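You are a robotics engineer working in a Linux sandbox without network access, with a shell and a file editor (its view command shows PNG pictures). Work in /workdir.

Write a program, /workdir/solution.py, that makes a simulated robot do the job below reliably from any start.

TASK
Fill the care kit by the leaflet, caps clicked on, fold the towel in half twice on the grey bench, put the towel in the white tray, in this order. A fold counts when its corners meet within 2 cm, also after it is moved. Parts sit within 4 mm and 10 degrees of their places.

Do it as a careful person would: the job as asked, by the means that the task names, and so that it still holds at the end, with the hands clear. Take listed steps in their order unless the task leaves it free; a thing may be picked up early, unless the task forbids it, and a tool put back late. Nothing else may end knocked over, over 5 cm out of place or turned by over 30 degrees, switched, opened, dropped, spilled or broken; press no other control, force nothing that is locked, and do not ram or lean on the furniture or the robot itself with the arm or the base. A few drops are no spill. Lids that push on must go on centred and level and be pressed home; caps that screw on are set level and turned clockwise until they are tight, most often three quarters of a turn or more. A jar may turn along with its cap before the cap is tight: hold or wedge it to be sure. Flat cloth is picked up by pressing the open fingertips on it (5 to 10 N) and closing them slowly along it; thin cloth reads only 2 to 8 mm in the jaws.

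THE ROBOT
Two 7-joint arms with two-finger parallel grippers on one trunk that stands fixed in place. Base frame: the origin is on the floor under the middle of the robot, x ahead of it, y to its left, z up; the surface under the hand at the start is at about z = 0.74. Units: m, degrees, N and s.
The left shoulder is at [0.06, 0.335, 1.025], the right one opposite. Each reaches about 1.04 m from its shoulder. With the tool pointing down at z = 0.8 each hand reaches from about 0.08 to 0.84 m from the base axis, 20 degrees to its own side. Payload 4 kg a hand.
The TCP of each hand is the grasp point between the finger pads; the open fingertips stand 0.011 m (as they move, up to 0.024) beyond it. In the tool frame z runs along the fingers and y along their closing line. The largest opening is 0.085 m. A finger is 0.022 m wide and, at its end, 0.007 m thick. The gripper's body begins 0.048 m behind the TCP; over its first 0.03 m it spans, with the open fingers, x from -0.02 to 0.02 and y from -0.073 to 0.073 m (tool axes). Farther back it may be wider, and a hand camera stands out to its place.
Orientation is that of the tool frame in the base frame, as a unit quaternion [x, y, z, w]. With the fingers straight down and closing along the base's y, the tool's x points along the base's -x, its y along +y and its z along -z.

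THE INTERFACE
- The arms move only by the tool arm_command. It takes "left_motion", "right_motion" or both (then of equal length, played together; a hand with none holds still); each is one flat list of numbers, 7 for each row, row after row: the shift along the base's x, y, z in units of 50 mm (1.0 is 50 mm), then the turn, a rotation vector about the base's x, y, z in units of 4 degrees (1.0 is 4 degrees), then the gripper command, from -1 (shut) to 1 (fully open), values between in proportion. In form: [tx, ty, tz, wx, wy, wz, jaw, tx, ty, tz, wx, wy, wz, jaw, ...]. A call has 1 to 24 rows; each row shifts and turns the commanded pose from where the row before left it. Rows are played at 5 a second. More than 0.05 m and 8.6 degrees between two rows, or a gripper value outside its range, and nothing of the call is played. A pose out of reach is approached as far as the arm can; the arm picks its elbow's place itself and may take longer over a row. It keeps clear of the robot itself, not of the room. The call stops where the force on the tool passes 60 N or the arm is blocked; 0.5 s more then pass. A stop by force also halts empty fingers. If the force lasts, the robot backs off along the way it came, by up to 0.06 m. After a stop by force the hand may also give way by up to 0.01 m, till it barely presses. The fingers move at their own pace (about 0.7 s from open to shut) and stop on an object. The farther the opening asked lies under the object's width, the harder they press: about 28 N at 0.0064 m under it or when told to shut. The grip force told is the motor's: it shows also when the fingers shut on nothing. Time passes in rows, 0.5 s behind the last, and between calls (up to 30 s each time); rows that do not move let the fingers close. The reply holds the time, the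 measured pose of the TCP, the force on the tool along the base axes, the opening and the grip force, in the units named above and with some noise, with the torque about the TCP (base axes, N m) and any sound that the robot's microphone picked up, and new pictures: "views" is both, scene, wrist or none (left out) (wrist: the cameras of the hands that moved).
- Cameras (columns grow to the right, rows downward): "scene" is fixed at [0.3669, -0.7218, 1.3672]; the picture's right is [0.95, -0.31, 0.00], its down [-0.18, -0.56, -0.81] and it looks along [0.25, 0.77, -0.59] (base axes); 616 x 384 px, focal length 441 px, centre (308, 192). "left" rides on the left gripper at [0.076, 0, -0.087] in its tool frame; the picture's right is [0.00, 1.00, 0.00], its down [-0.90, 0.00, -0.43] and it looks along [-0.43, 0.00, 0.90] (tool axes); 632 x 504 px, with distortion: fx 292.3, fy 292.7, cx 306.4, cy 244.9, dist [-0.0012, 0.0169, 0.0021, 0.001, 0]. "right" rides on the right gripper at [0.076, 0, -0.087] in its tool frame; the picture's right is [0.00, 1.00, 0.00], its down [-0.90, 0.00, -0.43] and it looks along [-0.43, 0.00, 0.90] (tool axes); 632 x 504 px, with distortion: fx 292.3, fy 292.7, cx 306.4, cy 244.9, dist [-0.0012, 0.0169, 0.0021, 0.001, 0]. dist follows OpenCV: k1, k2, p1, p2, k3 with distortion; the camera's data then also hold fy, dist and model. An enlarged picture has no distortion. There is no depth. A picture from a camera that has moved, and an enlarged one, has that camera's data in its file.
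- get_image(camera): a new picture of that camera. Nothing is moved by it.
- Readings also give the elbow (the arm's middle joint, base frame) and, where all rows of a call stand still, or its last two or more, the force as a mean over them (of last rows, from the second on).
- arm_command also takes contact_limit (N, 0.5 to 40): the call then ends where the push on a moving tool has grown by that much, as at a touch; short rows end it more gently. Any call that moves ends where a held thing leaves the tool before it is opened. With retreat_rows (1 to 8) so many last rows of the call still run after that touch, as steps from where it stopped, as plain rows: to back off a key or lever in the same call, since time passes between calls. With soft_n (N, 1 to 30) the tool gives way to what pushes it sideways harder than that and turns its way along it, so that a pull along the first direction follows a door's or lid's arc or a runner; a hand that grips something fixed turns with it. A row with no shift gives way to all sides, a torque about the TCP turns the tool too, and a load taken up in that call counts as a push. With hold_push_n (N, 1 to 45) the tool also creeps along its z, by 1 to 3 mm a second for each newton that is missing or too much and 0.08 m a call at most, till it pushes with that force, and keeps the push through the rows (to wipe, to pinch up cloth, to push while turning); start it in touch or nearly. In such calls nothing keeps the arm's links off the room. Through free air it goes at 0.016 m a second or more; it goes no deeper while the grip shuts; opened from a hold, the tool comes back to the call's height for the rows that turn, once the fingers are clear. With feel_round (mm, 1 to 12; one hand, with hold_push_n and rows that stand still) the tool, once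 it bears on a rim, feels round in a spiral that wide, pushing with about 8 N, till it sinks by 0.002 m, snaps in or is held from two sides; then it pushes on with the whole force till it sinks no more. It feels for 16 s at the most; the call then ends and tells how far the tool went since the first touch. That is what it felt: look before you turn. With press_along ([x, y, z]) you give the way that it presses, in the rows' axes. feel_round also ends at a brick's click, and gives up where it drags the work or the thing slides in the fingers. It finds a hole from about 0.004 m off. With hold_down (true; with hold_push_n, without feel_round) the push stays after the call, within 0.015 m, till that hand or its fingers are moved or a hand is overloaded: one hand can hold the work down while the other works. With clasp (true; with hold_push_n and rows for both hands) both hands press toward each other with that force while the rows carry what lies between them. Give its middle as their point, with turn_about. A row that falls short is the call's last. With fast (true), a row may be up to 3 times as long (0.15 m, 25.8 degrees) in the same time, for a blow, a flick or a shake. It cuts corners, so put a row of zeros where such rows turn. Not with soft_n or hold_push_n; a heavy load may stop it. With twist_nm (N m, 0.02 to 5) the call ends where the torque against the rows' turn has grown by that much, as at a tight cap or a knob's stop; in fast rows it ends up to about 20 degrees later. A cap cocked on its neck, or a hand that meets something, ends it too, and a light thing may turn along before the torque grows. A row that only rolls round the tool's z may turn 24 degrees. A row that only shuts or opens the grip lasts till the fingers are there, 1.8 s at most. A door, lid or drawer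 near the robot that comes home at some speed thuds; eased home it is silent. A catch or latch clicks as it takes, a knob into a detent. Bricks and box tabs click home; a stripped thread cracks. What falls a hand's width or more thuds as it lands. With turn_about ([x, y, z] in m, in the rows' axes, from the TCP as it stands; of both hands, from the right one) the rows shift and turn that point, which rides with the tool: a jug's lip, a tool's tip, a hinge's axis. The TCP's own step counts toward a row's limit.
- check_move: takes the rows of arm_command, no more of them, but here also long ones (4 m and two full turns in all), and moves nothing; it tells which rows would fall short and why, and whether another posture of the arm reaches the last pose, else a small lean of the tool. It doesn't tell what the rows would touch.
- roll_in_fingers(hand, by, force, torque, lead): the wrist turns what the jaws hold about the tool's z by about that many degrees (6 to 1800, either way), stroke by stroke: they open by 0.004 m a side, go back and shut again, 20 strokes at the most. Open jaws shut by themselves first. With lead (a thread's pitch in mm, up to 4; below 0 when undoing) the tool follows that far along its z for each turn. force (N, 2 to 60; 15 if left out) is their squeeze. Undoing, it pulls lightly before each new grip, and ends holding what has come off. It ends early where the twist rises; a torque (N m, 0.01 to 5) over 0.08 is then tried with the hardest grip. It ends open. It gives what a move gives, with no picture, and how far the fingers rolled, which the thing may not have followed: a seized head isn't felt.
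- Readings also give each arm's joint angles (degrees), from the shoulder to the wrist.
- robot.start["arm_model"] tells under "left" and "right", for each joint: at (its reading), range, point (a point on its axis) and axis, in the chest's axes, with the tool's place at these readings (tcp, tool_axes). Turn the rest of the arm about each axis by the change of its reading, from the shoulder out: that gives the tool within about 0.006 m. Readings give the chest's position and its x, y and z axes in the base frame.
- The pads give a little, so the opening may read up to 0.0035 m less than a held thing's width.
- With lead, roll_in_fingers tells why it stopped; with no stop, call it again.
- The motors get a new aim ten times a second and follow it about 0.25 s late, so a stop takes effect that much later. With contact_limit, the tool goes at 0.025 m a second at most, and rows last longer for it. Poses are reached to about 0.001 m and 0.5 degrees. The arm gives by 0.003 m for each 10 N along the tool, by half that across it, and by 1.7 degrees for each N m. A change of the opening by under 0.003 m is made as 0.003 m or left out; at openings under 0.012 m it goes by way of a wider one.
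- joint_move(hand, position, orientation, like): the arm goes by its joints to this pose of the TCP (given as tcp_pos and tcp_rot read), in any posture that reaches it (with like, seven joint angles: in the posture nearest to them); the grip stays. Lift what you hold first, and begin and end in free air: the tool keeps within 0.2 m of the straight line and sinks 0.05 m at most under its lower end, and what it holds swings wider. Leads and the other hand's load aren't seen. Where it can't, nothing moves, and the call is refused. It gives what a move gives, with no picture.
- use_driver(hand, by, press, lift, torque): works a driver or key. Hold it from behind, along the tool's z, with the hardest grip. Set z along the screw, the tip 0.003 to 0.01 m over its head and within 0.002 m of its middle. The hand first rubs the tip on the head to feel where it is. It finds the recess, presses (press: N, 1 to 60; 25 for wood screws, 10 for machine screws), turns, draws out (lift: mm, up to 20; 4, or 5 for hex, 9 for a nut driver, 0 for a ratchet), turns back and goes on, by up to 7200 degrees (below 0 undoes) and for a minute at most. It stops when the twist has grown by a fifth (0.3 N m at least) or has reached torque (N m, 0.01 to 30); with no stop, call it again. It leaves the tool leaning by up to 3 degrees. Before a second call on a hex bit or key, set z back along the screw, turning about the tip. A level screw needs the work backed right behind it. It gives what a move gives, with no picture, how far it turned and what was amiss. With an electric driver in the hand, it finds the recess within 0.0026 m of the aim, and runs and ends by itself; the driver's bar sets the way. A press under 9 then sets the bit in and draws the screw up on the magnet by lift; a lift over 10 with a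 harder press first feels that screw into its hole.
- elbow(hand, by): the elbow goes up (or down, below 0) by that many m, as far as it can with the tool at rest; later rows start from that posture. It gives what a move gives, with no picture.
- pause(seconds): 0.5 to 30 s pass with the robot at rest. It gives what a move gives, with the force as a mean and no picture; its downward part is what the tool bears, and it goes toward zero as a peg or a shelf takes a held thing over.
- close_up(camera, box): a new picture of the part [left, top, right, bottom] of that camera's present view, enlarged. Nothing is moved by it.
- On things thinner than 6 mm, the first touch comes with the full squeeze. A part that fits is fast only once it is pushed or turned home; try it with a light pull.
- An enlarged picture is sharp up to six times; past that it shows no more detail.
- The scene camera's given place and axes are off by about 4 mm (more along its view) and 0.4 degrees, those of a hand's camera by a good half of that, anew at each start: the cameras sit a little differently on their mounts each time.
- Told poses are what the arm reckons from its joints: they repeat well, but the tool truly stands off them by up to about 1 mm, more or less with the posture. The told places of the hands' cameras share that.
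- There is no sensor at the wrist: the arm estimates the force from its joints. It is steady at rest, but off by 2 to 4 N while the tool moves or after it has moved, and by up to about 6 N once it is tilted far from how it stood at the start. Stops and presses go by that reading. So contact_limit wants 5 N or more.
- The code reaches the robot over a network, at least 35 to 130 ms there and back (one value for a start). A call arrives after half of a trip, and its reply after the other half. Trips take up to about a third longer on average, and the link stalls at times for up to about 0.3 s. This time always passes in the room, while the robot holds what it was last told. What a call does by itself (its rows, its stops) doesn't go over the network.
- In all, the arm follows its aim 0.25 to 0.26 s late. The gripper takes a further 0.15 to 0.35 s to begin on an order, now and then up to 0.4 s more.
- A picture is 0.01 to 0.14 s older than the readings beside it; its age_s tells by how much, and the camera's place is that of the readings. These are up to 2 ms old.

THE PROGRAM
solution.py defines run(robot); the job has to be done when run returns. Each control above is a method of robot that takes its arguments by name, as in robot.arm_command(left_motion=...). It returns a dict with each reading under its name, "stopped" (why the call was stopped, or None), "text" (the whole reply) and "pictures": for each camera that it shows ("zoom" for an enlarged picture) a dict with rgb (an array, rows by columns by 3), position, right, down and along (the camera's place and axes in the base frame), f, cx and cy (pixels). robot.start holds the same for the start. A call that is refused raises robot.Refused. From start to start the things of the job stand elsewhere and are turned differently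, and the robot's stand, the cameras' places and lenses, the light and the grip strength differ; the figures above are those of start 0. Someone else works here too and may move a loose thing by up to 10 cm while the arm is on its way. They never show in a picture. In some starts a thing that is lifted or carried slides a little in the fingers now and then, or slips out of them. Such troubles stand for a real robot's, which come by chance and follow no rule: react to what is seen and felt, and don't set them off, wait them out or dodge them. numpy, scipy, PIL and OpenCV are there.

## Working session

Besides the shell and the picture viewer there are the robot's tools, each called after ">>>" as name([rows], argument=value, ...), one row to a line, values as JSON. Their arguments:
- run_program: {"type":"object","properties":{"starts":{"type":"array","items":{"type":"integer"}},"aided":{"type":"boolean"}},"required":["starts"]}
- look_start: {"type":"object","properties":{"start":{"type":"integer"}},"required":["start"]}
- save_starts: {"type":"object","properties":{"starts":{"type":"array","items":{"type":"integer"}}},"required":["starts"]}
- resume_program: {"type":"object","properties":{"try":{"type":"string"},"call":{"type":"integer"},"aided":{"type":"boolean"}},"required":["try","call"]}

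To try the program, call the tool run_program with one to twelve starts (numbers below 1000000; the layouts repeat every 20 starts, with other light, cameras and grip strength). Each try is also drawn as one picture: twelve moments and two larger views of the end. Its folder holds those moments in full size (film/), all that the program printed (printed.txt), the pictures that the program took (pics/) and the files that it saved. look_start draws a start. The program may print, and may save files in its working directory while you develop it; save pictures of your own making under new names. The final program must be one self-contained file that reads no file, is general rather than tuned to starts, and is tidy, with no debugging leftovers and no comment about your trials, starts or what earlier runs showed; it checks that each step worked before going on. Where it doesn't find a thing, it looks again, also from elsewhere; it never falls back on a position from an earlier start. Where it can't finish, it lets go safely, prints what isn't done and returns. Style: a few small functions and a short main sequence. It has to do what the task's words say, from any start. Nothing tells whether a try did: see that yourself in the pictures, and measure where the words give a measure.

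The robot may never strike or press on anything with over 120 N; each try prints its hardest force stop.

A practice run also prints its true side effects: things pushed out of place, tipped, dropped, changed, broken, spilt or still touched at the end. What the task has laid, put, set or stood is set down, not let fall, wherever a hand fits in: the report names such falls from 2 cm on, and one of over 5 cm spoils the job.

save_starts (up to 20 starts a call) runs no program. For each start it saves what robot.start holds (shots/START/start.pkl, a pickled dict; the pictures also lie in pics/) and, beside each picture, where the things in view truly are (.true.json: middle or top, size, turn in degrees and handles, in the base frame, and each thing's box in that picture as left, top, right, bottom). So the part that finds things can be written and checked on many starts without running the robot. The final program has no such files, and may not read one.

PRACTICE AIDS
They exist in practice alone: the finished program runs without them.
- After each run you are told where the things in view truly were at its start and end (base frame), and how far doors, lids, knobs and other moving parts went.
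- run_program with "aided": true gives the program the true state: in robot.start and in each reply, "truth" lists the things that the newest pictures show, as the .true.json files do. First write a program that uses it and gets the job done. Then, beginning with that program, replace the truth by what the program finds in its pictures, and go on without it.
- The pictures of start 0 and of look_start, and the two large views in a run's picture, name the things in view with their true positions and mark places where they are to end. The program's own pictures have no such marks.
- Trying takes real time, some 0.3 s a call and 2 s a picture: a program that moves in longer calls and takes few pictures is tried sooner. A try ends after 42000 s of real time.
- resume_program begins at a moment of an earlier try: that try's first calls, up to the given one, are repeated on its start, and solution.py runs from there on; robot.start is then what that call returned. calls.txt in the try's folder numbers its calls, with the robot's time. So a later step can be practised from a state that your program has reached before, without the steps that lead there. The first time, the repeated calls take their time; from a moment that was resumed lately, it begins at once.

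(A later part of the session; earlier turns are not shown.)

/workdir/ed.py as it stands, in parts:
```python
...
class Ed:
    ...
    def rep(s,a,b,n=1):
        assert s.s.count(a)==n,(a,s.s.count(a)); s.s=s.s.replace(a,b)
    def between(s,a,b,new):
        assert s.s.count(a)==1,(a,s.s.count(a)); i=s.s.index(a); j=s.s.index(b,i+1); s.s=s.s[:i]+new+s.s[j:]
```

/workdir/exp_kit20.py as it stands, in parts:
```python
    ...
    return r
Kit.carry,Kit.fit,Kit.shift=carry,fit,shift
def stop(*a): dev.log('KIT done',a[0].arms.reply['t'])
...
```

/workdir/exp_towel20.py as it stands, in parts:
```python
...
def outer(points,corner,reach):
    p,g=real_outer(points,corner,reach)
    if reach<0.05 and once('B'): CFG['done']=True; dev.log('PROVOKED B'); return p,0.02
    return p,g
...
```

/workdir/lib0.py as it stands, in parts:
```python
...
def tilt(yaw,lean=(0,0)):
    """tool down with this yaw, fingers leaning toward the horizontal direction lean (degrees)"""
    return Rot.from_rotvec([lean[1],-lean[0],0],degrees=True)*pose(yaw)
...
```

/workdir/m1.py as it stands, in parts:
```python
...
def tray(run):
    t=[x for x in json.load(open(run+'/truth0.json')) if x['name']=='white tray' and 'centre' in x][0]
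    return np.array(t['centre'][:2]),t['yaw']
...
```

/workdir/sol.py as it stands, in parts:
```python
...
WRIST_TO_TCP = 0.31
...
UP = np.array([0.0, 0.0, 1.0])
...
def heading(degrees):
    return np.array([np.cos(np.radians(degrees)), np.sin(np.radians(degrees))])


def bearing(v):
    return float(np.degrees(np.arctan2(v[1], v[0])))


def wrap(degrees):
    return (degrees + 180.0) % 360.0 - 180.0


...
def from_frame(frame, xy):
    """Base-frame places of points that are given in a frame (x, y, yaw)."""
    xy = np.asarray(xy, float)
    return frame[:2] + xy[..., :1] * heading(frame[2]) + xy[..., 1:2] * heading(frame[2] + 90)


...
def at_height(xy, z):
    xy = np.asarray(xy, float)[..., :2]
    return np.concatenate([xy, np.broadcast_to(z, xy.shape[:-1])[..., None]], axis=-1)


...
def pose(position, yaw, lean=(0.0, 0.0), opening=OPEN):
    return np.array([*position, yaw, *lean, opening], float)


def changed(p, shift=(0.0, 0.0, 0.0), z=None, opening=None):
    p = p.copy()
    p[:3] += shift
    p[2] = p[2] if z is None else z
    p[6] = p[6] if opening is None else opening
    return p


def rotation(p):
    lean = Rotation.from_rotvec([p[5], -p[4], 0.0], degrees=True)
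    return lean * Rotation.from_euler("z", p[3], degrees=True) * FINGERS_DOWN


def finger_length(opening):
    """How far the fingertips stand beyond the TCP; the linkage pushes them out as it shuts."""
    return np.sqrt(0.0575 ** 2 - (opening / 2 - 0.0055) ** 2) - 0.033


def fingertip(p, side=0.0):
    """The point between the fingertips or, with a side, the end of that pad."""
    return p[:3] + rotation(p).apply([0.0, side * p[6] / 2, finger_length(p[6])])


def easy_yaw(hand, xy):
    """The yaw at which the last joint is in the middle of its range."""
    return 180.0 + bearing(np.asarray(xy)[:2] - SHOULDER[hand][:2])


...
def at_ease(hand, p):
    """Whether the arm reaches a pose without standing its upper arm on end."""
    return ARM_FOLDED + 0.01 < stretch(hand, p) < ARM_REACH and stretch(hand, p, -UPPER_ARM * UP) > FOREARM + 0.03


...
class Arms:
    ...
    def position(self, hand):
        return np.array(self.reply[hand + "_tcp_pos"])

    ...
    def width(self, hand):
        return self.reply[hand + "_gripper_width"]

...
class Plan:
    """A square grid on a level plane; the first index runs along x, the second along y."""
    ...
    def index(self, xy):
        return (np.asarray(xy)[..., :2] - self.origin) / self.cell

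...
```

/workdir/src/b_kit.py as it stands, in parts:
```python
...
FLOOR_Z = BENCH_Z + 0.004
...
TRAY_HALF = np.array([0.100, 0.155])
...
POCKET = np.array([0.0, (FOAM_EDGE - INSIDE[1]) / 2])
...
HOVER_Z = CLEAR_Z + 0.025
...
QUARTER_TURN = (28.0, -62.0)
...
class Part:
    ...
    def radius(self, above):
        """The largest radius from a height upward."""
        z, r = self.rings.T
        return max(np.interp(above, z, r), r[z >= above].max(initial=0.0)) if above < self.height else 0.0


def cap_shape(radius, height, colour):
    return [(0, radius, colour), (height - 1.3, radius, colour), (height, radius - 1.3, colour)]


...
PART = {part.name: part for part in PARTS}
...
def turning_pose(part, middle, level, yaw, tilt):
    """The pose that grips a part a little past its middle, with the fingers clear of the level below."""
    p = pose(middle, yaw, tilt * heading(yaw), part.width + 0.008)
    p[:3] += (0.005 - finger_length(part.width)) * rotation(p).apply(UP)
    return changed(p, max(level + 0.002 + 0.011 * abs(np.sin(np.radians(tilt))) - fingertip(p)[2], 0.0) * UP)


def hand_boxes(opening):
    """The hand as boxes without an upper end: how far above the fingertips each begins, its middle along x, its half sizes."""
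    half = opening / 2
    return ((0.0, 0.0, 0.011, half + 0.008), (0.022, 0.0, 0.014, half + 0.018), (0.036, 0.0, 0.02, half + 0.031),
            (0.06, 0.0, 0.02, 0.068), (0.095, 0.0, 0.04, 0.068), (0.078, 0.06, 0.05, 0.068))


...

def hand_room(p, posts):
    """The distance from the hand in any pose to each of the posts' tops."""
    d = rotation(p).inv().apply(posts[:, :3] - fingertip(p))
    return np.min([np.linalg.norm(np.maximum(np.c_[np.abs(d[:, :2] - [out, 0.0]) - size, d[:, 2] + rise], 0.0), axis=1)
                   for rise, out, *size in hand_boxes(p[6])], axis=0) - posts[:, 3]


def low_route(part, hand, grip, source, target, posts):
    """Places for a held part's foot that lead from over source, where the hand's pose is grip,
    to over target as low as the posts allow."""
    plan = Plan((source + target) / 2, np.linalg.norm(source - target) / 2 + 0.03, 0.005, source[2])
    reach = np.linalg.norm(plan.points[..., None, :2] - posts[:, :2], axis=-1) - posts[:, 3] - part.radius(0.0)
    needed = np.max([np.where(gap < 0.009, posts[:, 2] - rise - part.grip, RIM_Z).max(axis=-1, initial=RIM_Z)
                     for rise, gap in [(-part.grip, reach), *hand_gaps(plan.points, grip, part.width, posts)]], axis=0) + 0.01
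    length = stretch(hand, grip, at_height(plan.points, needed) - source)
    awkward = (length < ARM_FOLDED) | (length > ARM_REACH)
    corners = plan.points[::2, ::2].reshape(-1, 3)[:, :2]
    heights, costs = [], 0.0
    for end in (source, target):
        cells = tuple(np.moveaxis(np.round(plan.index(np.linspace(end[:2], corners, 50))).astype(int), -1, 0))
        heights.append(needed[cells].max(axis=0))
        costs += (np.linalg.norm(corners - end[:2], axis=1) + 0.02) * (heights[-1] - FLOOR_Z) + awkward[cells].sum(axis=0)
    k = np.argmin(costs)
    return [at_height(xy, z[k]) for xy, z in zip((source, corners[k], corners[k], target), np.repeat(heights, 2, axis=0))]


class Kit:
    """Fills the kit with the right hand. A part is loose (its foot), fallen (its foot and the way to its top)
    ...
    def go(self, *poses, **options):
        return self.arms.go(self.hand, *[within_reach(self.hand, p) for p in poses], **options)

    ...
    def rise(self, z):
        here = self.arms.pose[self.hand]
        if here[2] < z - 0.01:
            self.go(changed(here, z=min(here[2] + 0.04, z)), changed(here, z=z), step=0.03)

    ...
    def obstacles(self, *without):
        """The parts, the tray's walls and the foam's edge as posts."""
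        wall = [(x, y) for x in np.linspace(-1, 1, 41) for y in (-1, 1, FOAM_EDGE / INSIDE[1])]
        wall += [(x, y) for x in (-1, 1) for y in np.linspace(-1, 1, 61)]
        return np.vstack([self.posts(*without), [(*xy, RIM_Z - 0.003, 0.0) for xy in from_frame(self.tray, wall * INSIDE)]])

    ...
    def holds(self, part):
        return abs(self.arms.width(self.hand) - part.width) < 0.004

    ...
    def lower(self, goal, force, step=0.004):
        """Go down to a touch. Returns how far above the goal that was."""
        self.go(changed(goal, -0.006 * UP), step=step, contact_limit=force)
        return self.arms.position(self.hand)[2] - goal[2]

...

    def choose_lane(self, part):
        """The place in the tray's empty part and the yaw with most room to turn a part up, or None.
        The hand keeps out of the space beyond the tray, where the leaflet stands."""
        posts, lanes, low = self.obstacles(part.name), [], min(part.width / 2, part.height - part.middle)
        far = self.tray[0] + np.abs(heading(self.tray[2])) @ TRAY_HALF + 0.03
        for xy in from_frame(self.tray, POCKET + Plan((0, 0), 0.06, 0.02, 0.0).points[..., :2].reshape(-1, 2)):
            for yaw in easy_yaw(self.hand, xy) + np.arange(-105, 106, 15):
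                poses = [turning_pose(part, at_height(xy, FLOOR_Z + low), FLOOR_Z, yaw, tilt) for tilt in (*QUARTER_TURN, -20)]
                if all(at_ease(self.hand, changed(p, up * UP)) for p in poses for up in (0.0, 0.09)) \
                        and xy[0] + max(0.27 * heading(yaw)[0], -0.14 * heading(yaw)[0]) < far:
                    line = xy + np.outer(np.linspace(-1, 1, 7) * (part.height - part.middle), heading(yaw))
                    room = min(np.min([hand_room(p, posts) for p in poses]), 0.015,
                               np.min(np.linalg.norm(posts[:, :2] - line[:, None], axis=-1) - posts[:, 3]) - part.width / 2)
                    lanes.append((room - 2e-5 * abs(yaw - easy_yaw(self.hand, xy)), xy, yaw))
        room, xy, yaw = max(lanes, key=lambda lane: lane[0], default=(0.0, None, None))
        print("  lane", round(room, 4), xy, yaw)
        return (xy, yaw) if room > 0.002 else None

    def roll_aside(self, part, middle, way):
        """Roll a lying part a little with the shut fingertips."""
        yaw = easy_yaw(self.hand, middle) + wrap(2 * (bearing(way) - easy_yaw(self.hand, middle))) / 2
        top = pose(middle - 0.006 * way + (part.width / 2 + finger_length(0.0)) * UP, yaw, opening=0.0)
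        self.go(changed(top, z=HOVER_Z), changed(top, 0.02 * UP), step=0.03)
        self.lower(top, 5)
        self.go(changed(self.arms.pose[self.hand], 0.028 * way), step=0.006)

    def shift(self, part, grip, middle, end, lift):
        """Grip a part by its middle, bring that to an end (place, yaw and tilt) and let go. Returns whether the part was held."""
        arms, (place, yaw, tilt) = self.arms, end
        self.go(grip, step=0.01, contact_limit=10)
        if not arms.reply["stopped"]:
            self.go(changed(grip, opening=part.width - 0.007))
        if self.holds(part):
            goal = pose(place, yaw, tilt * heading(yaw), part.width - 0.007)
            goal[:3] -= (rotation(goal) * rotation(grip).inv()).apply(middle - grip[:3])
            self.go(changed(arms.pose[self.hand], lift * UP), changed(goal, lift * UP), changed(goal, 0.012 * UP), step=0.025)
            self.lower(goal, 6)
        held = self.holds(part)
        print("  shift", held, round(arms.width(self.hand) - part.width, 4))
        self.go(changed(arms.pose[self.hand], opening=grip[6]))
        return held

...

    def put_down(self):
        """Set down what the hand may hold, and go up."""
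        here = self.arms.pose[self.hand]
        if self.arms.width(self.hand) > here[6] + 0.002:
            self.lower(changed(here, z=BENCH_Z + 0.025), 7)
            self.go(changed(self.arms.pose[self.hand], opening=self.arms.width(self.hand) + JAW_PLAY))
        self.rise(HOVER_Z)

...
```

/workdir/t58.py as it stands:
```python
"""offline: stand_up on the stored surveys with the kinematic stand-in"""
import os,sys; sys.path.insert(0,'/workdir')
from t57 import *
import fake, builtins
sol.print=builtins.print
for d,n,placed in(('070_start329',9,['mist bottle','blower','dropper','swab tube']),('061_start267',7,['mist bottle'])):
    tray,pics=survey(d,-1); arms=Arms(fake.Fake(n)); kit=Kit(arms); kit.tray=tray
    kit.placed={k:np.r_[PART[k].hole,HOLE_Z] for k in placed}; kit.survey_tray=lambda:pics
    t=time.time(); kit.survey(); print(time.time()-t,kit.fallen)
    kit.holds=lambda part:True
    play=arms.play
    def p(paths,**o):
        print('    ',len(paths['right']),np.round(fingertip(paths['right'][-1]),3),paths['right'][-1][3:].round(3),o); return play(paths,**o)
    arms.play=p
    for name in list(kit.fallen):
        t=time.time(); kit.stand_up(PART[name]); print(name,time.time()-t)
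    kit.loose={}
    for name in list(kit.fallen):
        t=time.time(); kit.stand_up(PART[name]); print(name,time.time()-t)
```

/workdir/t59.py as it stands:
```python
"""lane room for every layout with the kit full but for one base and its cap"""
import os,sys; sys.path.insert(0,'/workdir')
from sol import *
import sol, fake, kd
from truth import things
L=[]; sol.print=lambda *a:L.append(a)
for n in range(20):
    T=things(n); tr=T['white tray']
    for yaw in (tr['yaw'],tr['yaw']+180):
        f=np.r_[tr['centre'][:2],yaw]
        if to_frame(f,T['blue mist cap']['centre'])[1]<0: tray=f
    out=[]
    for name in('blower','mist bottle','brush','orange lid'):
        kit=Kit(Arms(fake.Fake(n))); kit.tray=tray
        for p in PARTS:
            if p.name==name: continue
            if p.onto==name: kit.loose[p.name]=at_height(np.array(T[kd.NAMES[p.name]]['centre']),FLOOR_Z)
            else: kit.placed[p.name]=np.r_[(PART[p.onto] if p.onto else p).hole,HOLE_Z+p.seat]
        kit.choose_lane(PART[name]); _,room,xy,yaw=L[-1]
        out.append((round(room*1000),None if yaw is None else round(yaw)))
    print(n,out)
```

```bash
cd /workdir && python3 - <<'E'
from ed import Ed
with Ed('/workdir/src/b_kit.py') as e:
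    e.rep('''        return max(np.interp(above, z, r), r[z >= above].max(initial=0.0)) if above < self.height else 0.0
''','''        return max(np.interp(above, z, r), r[z >= above].max(initial=0.0)) if above < self.height else 0.0

    def middle_height(self, axis):
        """How high its middle is with its top down, to the side or up."""
        return np.interp(axis[2], [-1, 0, 1], [self.height - self.middle, self.width / 2, self.middle])
''')
    e.between('    def choose_lane(','    def roll_aside(','''    def choose_lane(self, part, tilt):
        """The place in the tray's empty part and the yaw with most room to lay a part down and tilt the hand over it, or None.
        The hand keeps out of the space beyond the tray, where the leaflet stands."""
        posts, lanes, low = self.obstacles(part.name), [], min(part.width / 2, part.height - part.middle)
        far = self.tray[0] + np.abs(heading(self.tray[2])) @ TRAY_HALF + 0.03
        for xy in from_frame(self.tray, POCKET + Plan((0, 0), 0.06, 0.02, 0.0).points[..., :2].reshape(-1, 2)):
            for yaw in easy_yaw(self.hand, xy) + np.arange(-110, 111, 10):
                poses = [turning_pose(part, at_height(xy, FLOOR_Z + low), FLOOR_Z, yaw, share * tilt) for share in (1.0, 0.5, 0.0)]
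                wrist = poses[0][:3] - WRIST_TO_TCP * rotation(poses[0]).apply(UP)
                if wrist[0] < far and all(at_ease(self.hand, changed(poses[0], up * UP)) for up in (0.0, 0.11)):
                    line = xy + np.outer(np.linspace(-1, 1, 7) * (part.height - part.middle), heading(yaw))
                    room = min(np.min([hand_room(p, posts) for p in poses]), far - xy[0] + 0.12 * heading(yaw)[0],
                               np.min(np.linalg.norm(posts[:, :2] - line[:, None], axis=-1) - posts[:, 3]) - part.width / 2)
                    lanes.append((min(room, 0.012) - 2e-5 * abs(yaw - easy_yaw(self.hand, xy)), xy, yaw))
        room, xy, yaw = max(lanes, key=lambda lane: lane[0], default=(0.0, None, None))
        print("  lane", round(room, 4), xy, yaw)
        return (xy, yaw) if room > 0.0 else None

''')
    e.between('    def shift(','    def put_down(','''    def shift(self, part, grip, middle, axis, lane, tilt):
        """Grip a part by its middle and let go of it in a lane, with the hand at another tilt.
        Returns its middle and the way to its top, or None if it was not held."""
        arms, (xy, yaw) = self.arms, lane
        self.go(grip, step=0.01, contact_limit=10)
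        if not arms.reply["stopped"]:
            self.go(changed(grip, opening=part.width - 0.007))
        goal = pose(at_height(xy, FLOOR_Z), yaw, tilt * heading(yaw), part.width - 0.007)
        turn = rotation(goal) * rotation(grip).inv()
        end = goal[:3] + part.middle_height(turn.apply(axis)) * UP
        goal[:3] = end - turn.apply(middle - grip[:3])
        if self.holds(part):
            self.rise(HOVER_Z)
            self.go(changed(goal, z=HOVER_Z), changed(goal, 0.012 * UP), step=0.03)
            self.lower(goal, 6)
        held = self.holds(part)
        print("  shift", held, round(arms.width(self.hand) - part.width, 4), (self.arms.position(self.hand) - goal[:3]).round(4))
        self.go(changed(arms.pose[self.hand], opening=grip[6]))
        return (end, turn.apply(axis)) if held else None

    def quarter_turn(self, part, middle, axis):
        """Bring a fallen part to a free lane, grip it there with the hand tilted, and turn its top up by a right angle.
        Returns what shift does. A part that has no room for the fingers is only rolled aside."""
        posts, level = self.obstacles(part.name), middle[2] - part.middle_height(axis)
        yaws = [y for y in easy_yaw(self.hand, middle) + np.arange(-95, 96, 2.0) if abs(heading(y + 90) @ axis[:2]) < 0.02]
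        grip = max([turning_pose(part, middle, level, yaw, 0.0) for yaw in yaws],
                   key=lambda p: min(hand_room(p, posts).min(), 0.004) - 1e-5 * abs(p[3] - easy_yaw(self.hand, middle)))
        tilts = QUARTER_TURN[::1 if axis[:2] @ heading(grip[3]) < 0.5 else -1]
        lanes = [self.choose_lane(part, tilt) for tilt in tilts]
        if hand_room(grip, posts).min() <= 0.0 and axis[2] > -0.5:
            way = np.cross(axis, UP)
            return self.roll_aside(part, middle, max((way, -way), key=lambda w: hand_room(changed(grip, 0.012 * w), posts).min()))
        if None in lanes:
            return None
        self.go(changed(grip, z=HOVER_Z), changed(grip, 0.03 * UP), step=0.04)
        lying = self.shift(part, grip, middle, axis, lanes[0], 0.0)
        if lying:
            grip = turning_pose(part, lying[0], FLOOR_Z, lanes[0][1], tilts[0])
            self.go(changed(self.arms.pose[self.hand], 0.008 * UP), changed(grip, 0.008 * UP), step=0.02)
            lying = self.shift(part, grip, *lying, lanes[1], tilts[1])
        here = self.arms.pose[self.hand]
        self.go(changed(here, -0.025 * rotation(here).apply(UP)), step=0.02)
        return lying

    def stand_up(self, part):
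        """One try at standing a fallen part on its foot."""
        foot, axis = self.fallen[part.name]
        lying = foot + part.middle * axis, axis
        while lying and lying[1][2] < 0.5:
            self.rise(HOVER_Z)
            lying = self.quarter_turn(part, *lying)

''')
s=open('t59.py').read()
s=s.replace('''        kit.choose_lane(PART[name]); _,room,xy,yaw=L[-1]
        out.append((round(room*1000),None if yaw is None else round(yaw)))''','''        for tilt in QUARTER_TURN:
            kit.choose_lane(PART[name],tilt); _,room,xy,yaw=L[-1]
            out.append((round(room*1000),None if yaw is None else round(yaw)))''')
open('t59.py','w').write(s)
s=open('exp_kit20.py').read()
i=s.index('def shift(');j=s.index('Kit.carry,Kit.fit,Kit.shift=')
s=s[:i]+s[j:].replace('Kit.carry,Kit.fit,Kit.shift=carry,fit,shift','Kit.carry,Kit.fit=carry,fit')
open('exp_kit20.py','w').write(s)
E
./build.sh; python3 t59.py; python3 t58.py | grep -v found | grep -v hollow | cut -c1-150 | tail -62
```

```text
0 [(12, 196), (12, 191), (12, 211), (11, 167), (12, 176), (11, 157), (12, 176), (11, 167)]
1 [(12, 147), (11, 197), (12, 166), (8, 272), (11, 112), (5, 199), (12, 170), (10, 267)]
2 [(12, 209), (11, 159), (12, 192), (8, 160), (12, 176), (6, 150), (12, 187), (11, 142)]
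3 [(12, 159), (11, 203), (12, 161), (8, 261), (12, 166), (6, 200), (12, 163), (12, 139)]
4 [(12, 167), (11, 223), (12, 174), (10, 249), (12, 173), (5, 241), (12, 168), (11, 126)]
5 [(12, 154), (11, 110), (12, 164), (10, 87), (12, 169), (10, 257), (12, 169), (11, 103)]
6 [(12, 183), (11, 155), (12, 187), (10, 254), (12, 170), (12, 168), (12, 185), (12, 164)]
7 [(11, 111), (11, 230), (11, 221), (10, 79), (11, 107), (10, 249), (11, 107), (11, 224)]
8 [(12, 145), (11, 212), (12, 151), (10, 260), (12, 155), (5, 256), (12, 152), (10, 259)]
9 [(12, 208), (11, 176), (12, 204), (11, 175), (12, 223), (8, 172), (12, 208), (10, 175)]
10 [(12, 144), (11, 196), (12, 145), (6, 237), (12, 127), (11, 194), (12, 140), (11, 194)]
11 [(12, 178), (11, 127), (12, 178), (10, 75), (12, 178), (5, 72), (12, 178), (10, 136)]
12 [(11, 240), (11, 119), (11, 225), (10, 262), (11, 228), (10, 255), (12, 180), (11, 237)]
13 [(11, 120), (11, 223), (11, 126), (10, 264), (11, 115), (11, 96), (12, 172), (11, 113)]
14 [(12, 215), (11, 153), (12, 198), (7, 96), (11, 224), (5, 84), (12, 192), (10, 94)]
15 [(12, 191), (11, 146), (12, 192), (10, 141), (12, 184), (5, 88), (12, 191), (10, 99)]
16 [(12, 197), (11, 161), (12, 193), (10, 124), (12, 198), (6, 116), (12, 198), (11, 226)]
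17 [(12, 173), (12, 193), (12, 175), (9, 207), (12, 189), (11, 205), (12, 186), (11, 207)]
18 [(12, 178), (11, 213), (12, 184), (10, 261), (12, 176), (6, 153), (12, 182), (11, 148)]
19 [(12, 163), (11, 211), (12, 169), (8, 251), (12, 171), (6, 247), (12, 167), (11, 123)]
24.150680780410767 {'brush': [array([ 0.52370142, -0.15573432,  0.754     ]), array([9.96194698e-01, 8.71557427e-02, 1.11022302e-16])]}
  lane 0.0044 [ 0.49330816 -0.19014893] 198.48432438432266
  lane -0.0009 [ 0.53323213 -0.18768385] 167.29125382684754
     14 [ 0.546 -0.148  0.784] [275.   0.   0.   0.] {}
     7 [ 0.546 -0.148  0.758] [275.   0.   0.   0.] {'contact_limit': 5}
     5 [ 0.549 -0.176  0.758] [275.   0.   0.   0.] {}
brush 1.5868089199066162
     4 [ 0.549 -0.176  0.853] [275.   0.   0.   0.] {}
  lane 0.012 [ 0.52706943 -0.08787392] 207.8832825744319
  lane 0.0106 [ 0.57192356 -0.16525678] 128.3444484635671
     13 [ 0.547 -0.154  0.779] [1.85425e+02 0.00000e+00 0.00000e+00 2.80000e-02] {}
     3 [ 0.547 -0.154  0.749] [1.85425e+02 0.00000e+00 0.00000e+00 2.80000e-02] {'contact_limit': 10}
     1 [ 0.547 -0.154  0.749] [1.85425e+02 0.00000e+00 0.00000e+00 1.30000e-02] {}
     5 [ 0.547 -0.154  0.853] [1.85425e+02 0.00000e+00 0.00000e+00 1.30000e-02] {}
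     7 [ 0.527 -0.088  0.761] [2.07883e+02 0.00000e+00 0.00000e+00 1.30000e-02] {}
     5 [ 0.527 -0.088  0.743] [2.07883e+02 0.00000e+00 0.00000e+00 1.30000e-02] {'contact_limit': 6}
  shift True -0.007 [ 0.    -0.    -0.006]
     1 [ 0.527 -0.088  0.743] [2.07883e+02 0.00000e+00 0.00000e+00 2.80000e-02] {}
     5 [ 0.525 -0.089  0.759] [ 2.07883e+02 -2.47490e+01 -1.30950e+01  2.80000e-02] {}
     1 [ 0.525 -0.089  0.751] [ 2.07883e+02 -2.47490e+01 -1.30950e+01  2.80000e-02] {'contact_limit': 10}
     1 [ 0.525 -0.089  0.751] [ 2.07883e+02 -2.47490e+01 -1.30950e+01  1.30000e-02] {}
     5 [ 0.525 -0.089  0.855] [ 2.07883e+02 -2.47490e+01 -1.30950e+01  1.30000e-02] {}
     22 [ 0.574 -0.168  0.777] [ 1.28344e+02  3.84640e+01 -4.86260e+01  1.30000e-02] {}
     5 [ 0.574 -0.168  0.759] [ 1.28344e+02  3.84640e+01 -4.86260e+01  1.30000e-02] {'contact_limit': 6}
  shift True -0.007 [-0.    -0.    -0.006]
     1 [ 0.574 -0.167  0.759] [ 1.28344e+02  3.84640e+01 -4.86260e+01  2.80000e-02] {}
     2 [ 0.56  -0.15   0.771] [ 1.28344e+02  3.84640e+01 -4.86260e+01  2.80000e-02] {}
brush 1.6358416080474854
38.965736627578735 {'blower': [array([ 0.62944812, -0.43776745,  0.765     ]), array([-1.73648178e-01,  9.84807753e-01,  5.55111512e-17])], 'swab tube
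  lane -0.0089 [ 0.61845369 -0.44286792] 259.0676840962501
  lane 0.0013 [ 0.61845369 -0.44286792] 89.06768409625013
     25 [ 0.629 -0.4    0.806] [190.   0.   0.   0.] {}
     7 [ 0.629 -0.4    0.78 ] [190.   0.   0.   0.] {'contact_limit': 5}
     5 [ 0.601 -0.405  0.78 ] [190.   0.   0.   0.] {}
blower 1.4045906066894531
     4 [ 0.601 -0.405  0.853] [190.   0.   0.   0.] {}
  lane -0.0088 [ 0.60837837 -0.48157823] 105.03503232015174
  lane -0.0087 [ 0.60837837 -0.48157823] 215.03503232015174
     8 [ 0.662 -0.388  0.79 ] [150.   0.   0.   0.] {}
     7 [ 0.662 -0.388  0.764] [150.   0.   0.   0.] {'contact_limit': 5}
     5 [ 0.687 -0.402  0.764] [150.   0.   0.   0.] {}
swab tube 1.3991641998291016
     4 [ 0.687 -0.402  0.853] [150.   0.   0.   0.] {}
  lane 0.0108 [ 0.72026712 -0.44870104] 230.2292324410028
  lane 0.0102 [ 0.72026712 -0.44870104] 80.22923244100281
     7 [ 0.629 -0.4    0.806] [190.   0.   0.   0.] {}
     7 [ 0.629 -0.4    0.78 ] [190.   0.   0.   0.] {'contact_limit': 5}
     5 [ 0.601 -0.405  0.78 ] [190.   0.   0.   0.] {}
blower 1.3761329650878906
     4 [ 0.601 -0.405  0.853] [190.   0.   0.   0.] {}
  lane 0.0102 [ 0.71522946 -0.4680562 ] 78.52113982857881
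  lane 0.0059 [ 0.71522946 -0.4680562 ] 248.5211398285788
     8 [ 0.662 -0.388  0.79 ] [150.   0.   0.   0.] {}
     7 [ 0.662 -0.388  0.764] [150.   0.   0.   0.] {'contact_limit': 5}
     5 [ 0.687 -0.402  0.764] [150.   0.   0.   0.] {}
swab tube 1.379915714263916
```

```bash
cd /workdir && python3 - <<'E'
from ed import Ed
with Ed('/workdir/src/b_kit.py') as e:
    e.between('def hand_room(','def low_route(','''def hand_room(p, posts):
    """The distance from the hand, in any pose, to the nearest of the posts' tops."""
    d = rotation(p).inv().apply(posts[:, :3] + 0.004 * UP - fingertip(p))
    return np.min([np.linalg.norm(np.maximum(np.c_[np.abs(d[:, :2] - [out, 0.0]) - size, d[:, 2] + rise], 0.0), axis=1) - posts[:, 3]
                   for rise, out, *size in hand_boxes(p[6])])


def lying_room(part, middle, axis, posts):
    """The level distance from a lying part to the nearest post."""
    return min(np.min(np.linalg.norm(posts[:, :2] - middle[:2] - (z - part.middle) * axis[:2], axis=1) - posts[:, 3]) - part.radius(z)
               for z in np.arange(0.005, part.height, 0.012))


''')
    e.rep('''                    line = xy + np.outer(np.linspace(-1, 1, 7) * (part.height - part.middle), heading(yaw))
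                    room = min(np.min([hand_room(p, posts) for p in poses]), far - xy[0] + 0.12 * heading(yaw)[0],
                               np.min(np.linalg.norm(posts[:, :2] - line[:, None], axis=-1) - posts[:, 3]) - part.width / 2)
                    lanes.append((min(room, 0.012) - 2e-5 * abs(yaw - easy_yaw(self.hand, xy)), xy, yaw))
''','''                    room = min(0.012, far - xy[0] + 0.12 * heading(yaw)[0], *[hand_room(p, posts) for p in poses],
                               lying_room(part, xy, -np.sign(tilt) * heading(yaw), posts))
                    lanes.append((room - 2e-5 * abs(yaw - easy_yaw(self.hand, xy)), xy, yaw))
''')
    e.between('    def roll_aside(','    def shift(','''    def roll_aside(self, part, middle, axis):
        """Roll a lying part a little toward its freer side with the shut fingertips, if there is room."""
        posts, easy = self.obstacles(part.name), easy_yaw(self.hand, middle)
        room, way = max([(lying_room(part, middle + 0.014 * way, axis, posts), way) for way in np.cross(axis, [UP, -UP])], key=lambda r: r[0])
        top = pose(middle - 0.006 * way + (part.width / 2 + finger_length(0.0)) * UP, easy + wrap(2 * (bearing(way) - easy)) / 2, opening=0.0)
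        print("  roll", round(room, 4), way.round(2), round(hand_room(changed(top, 0.028 * way), posts), 4))
        if room > 0.0 and min(hand_room(changed(top, far * way), posts) for far in (0.0, 0.028)) > 0.0:
            self.go(changed(top, z=HOVER_Z), changed(top, 0.02 * UP), step=0.03)
            self.lower(top, 5)
            self.go(changed(self.arms.pose[self.hand], 0.028 * way), step=0.006)

''')
    e.rep('''min(hand_room(p, posts).min(), 0.004)''','''min(hand_room(p, posts), 0.004)''')
    e.rep('''        tilts = QUARTER_TURN[::1 if axis[:2] @ heading(grip[3]) < 0.5 else -1]
        lanes = [self.choose_lane(part, tilt) for tilt in tilts]
        if hand_room(grip, posts).min() <= 0.0 and axis[2] > -0.5:
            way = np.cross(axis, UP)
            return self.roll_aside(part, middle, max((way, -way), key=lambda w: hand_room(changed(grip, 0.012 * w), posts).min()))
''','''        if hand_room(grip, posts) <= 0.0 and axis[2] > -0.5:
            return self.roll_aside(part, middle, axis)
        tilts = QUARTER_TURN[::1 if axis[:2] @ heading(grip[3]) < 0.5 else -1]
        lanes = [self.choose_lane(part, tilt) for tilt in tilts]
''')
E
./build.sh; python3 t59.py; python3 t58.py | grep -v found | grep -v hollow | cut -c1-150 | grep -v '^      '
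```

```text
0 [(12, 196), (11, 167), (12, 176), (11, 144), (12, 176), (8, 167), (12, 176), (11, 144)]
1 [(12, 164), (10, 261), (12, 145), (6, 277), (11, 106), (2, 204), (12, 170), (8, 267)]
2 [(12, 192), (11, 132), (12, 212), (11, 142), (11, 250), (3, 130), (12, 187), (10, 132)]
3 [(12, 158), (11, 208), (12, 161), (6, 218), (12, 166), (2, 200), (12, 163), (9, 139)]
4 [(12, 167), (11, 240), (12, 167), (9, 249), (12, 174), (2, 241), (12, 168), (10, 126)]
5 [(12, 164), (10, 87), (12, 172), (10, 94), (11, 154), (10, 265), (12, 169), (11, 103)]
6 [(12, 184), (12, 210), (12, 183), (10, 304), (12, 169), (11, 168), (12, 182), (12, 164)]
7 [(11, 117), (10, 249), (11, 107), (9, 87), (11, 107), (10, 264), (11, 233), (11, 235)]
8 [(12, 144), (11, 220), (12, 145), (9, 260), (12, 159), (2, 256), (12, 152), (9, 259)]
9 [(12, 208), (11, 175), (12, 208), (8, 175), (11, 266), (5, 172), (12, 194), (9, 95)]
10 [(12, 141), (11, 194), (12, 146), (6, 249), (12, 131), (11, 205), (12, 130), (11, 205)]
11 [(12, 178), (11, 124), (12, 178), (11, 124), (12, 178), (2, 121), (12, 178), (9, 74)]
12 [(11, 218), (11, 252), (11, 245), (11, 234), (11, 228), (10, 91), (12, 170), (11, 248)]
13 [(11, 133), (11, 98), (11, 123), (11, 237), (11, 236), (11, 96), (12, 172), (11, 106)]
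14 [(12, 198), (10, 94), (12, 217), (6, 117), (11, 256), (2, 84), (12, 192), (8, 86)]
15 [(12, 191), (10, 104), (12, 191), (10, 141), (11, 216), (1, 88), (12, 186), (8, 99)]
16 [(12, 198), (11, 131), (12, 191), (11, 224), (12, 198), (3, 168), (12, 198), (11, 226)]
17 [(12, 170), (11, 203), (12, 174), (6, 207), (12, 191), (11, 220), (12, 189), (11, 207)]
18 [(12, 179), (11, 217), (12, 178), (9, 261), (12, 176), (2, 252), (12, 182), (11, 150)]
19 [(12, 163), (11, 241), (12, 163), (7, 212), (12, 171), (2, 247), (12, 167), (8, 246)]
24.560138463974 {'brush': [array([ 0.52370142, -0.15573432,  0.754     ]), array([9.96194698e-01, 8.71557427e-02, 1.11022302e-16])]}
  roll 0.0184 [ 0.09 -1.    0.  ] 0.0233
brush 0.004858732223510742
  lane 0.0116 [ 0.54826395 -0.10660337] 225.06891767355725
  lane 0.01 [ 0.55196157 -0.16648932] 98.90777436511152
     23 [ 0.547 -0.154  0.779] [1.85425e+02 0.00000e+00 0.00000e+00 2.80000e-02] {}
     3 [ 0.547 -0.154  0.749] [1.85425e+02 0.00000e+00 0.00000e+00 2.80000e-02] {'contact_limit': 10}
     1 [ 0.547 -0.154  0.749] [1.85425e+02 0.00000e+00 0.00000e+00 1.30000e-02] {}
     5 [ 0.547 -0.154  0.853] [1.85425e+02 0.00000e+00 0.00000e+00 1.30000e-02] {}
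     9 [ 0.548 -0.107  0.761] [2.25069e+02 0.00000e+00 0.00000e+00 1.30000e-02] {}
     5 [ 0.548 -0.107  0.743] [2.25069e+02 0.00000e+00 0.00000e+00 1.30000e-02] {'contact_limit': 6}
  shift True -0.007 [ 0.     0.    -0.006]
     1 [ 0.548 -0.107  0.743] [2.25069e+02 0.00000e+00 0.00000e+00 2.80000e-02] {}
     5 [ 0.547 -0.108  0.759] [ 2.25069e+02 -1.97750e+01 -1.98230e+01  2.80000e-02] {}
     1 [ 0.547 -0.108  0.751] [ 2.25069e+02 -1.97750e+01 -1.98230e+01  2.80000e-02] {'contact_limit': 10}
     1 [ 0.547 -0.108  0.751] [ 2.25069e+02 -1.97750e+01 -1.98230e+01  1.30000e-02] {}
     5 [ 0.547 -0.108  0.855] [ 2.25069e+02 -1.97750e+01 -1.98230e+01  1.30000e-02] {}
     25 [ 0.552 -0.17   0.777] [ 9.8908e+01  9.6000e+00 -6.1252e+01  1.3000e-02] {}
     5 [ 0.552 -0.17   0.759] [ 9.8908e+01  9.6000e+00 -6.1252e+01  1.3000e-02] {'contact_limit': 6}
  shift True -0.007 [ 0.0001 -0.     -0.0061]
     1 [ 0.552 -0.169  0.759] [ 9.8908e+01  9.6000e+00 -6.1252e+01  2.8000e-02] {}
     2 [ 0.549 -0.147  0.771] [ 9.8908e+01  9.6000e+00 -6.1252e+01  2.8000e-02] {}
brush 1.7902295589447021
39.50397849082947 {'blower': [array([ 0.62944812, -0.43776745,  0.765     ]), array([-1.73648178e-01,  9.84807753e-01,  5.55111512e-17])], 'swab tube'
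  roll -0.0043 [-0.98 -0.17  0.  ] 0.023
blower 0.004327535629272461
  roll -0.0117 [-0.87  0.5   0.  ] -0.0132
swab tube 0.003914594650268555
  roll -0.0043 [-0.98 -0.17  0.  ] 0.023
blower 0.002904176712036133
  roll 0.0098 [ 0.87 -0.5   0.  ] 0.0108
swab tube 0.0032117366790771484
```

```bash
cd /workdir && python3 - <<'E'
from ed import Ed
with Ed('/workdir/src/b_kit.py') as e:
    e.rep('pose(middle - 0.006 * way + (part','pose(middle + (part')
    e.rep('''round(hand_room(changed(top, 0.028 * way), posts), 4))
        if room > 0.0 and min(hand_room(changed(top, far * way), posts) for far in (0.0, 0.028)) > 0.0:''','''round(hand_room(top, posts), 4))
        if room > 0.0 and min(hand_room(changed(top, far * way), posts) for far in (0.0, 0.024)) > -0.002:''')
    e.rep('self.go(changed(self.arms.pose[self.hand], 0.028 * way), step=0.006)','self.go(changed(self.arms.pose[self.hand], 0.024 * way), step=0.006)')
    e.rep('return (xy, yaw) if room > 0.0 else None','return (xy, yaw) if room > -0.003 else None')
    e.rep('default=(0.0, None, None))\n        print("  lane"','default=(-1.0, None, None))\n        print("  lane"')
E
./freeze.sh exp_kit20 079; python3 t58.py | grep roll
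```

```text
import sys; sys.path.insert(0,'/workdir')
import os, sol_079 as sol, dev, json, pickle, glob, copy, kd
from sol_079 import *
  roll 0.0184 [ 0.09 -1.    0.  ] 0.0026
  roll -0.0043 [-0.98 -0.17  0.  ] 0.0113
  roll -0.0117 [-0.87  0.5   0.  ] -0.0035
  roll -0.0043 [-0.98 -0.17  0.  ] 0.0113
  roll 0.0098 [ 0.87 -0.5   0.  ] -0.0018
```

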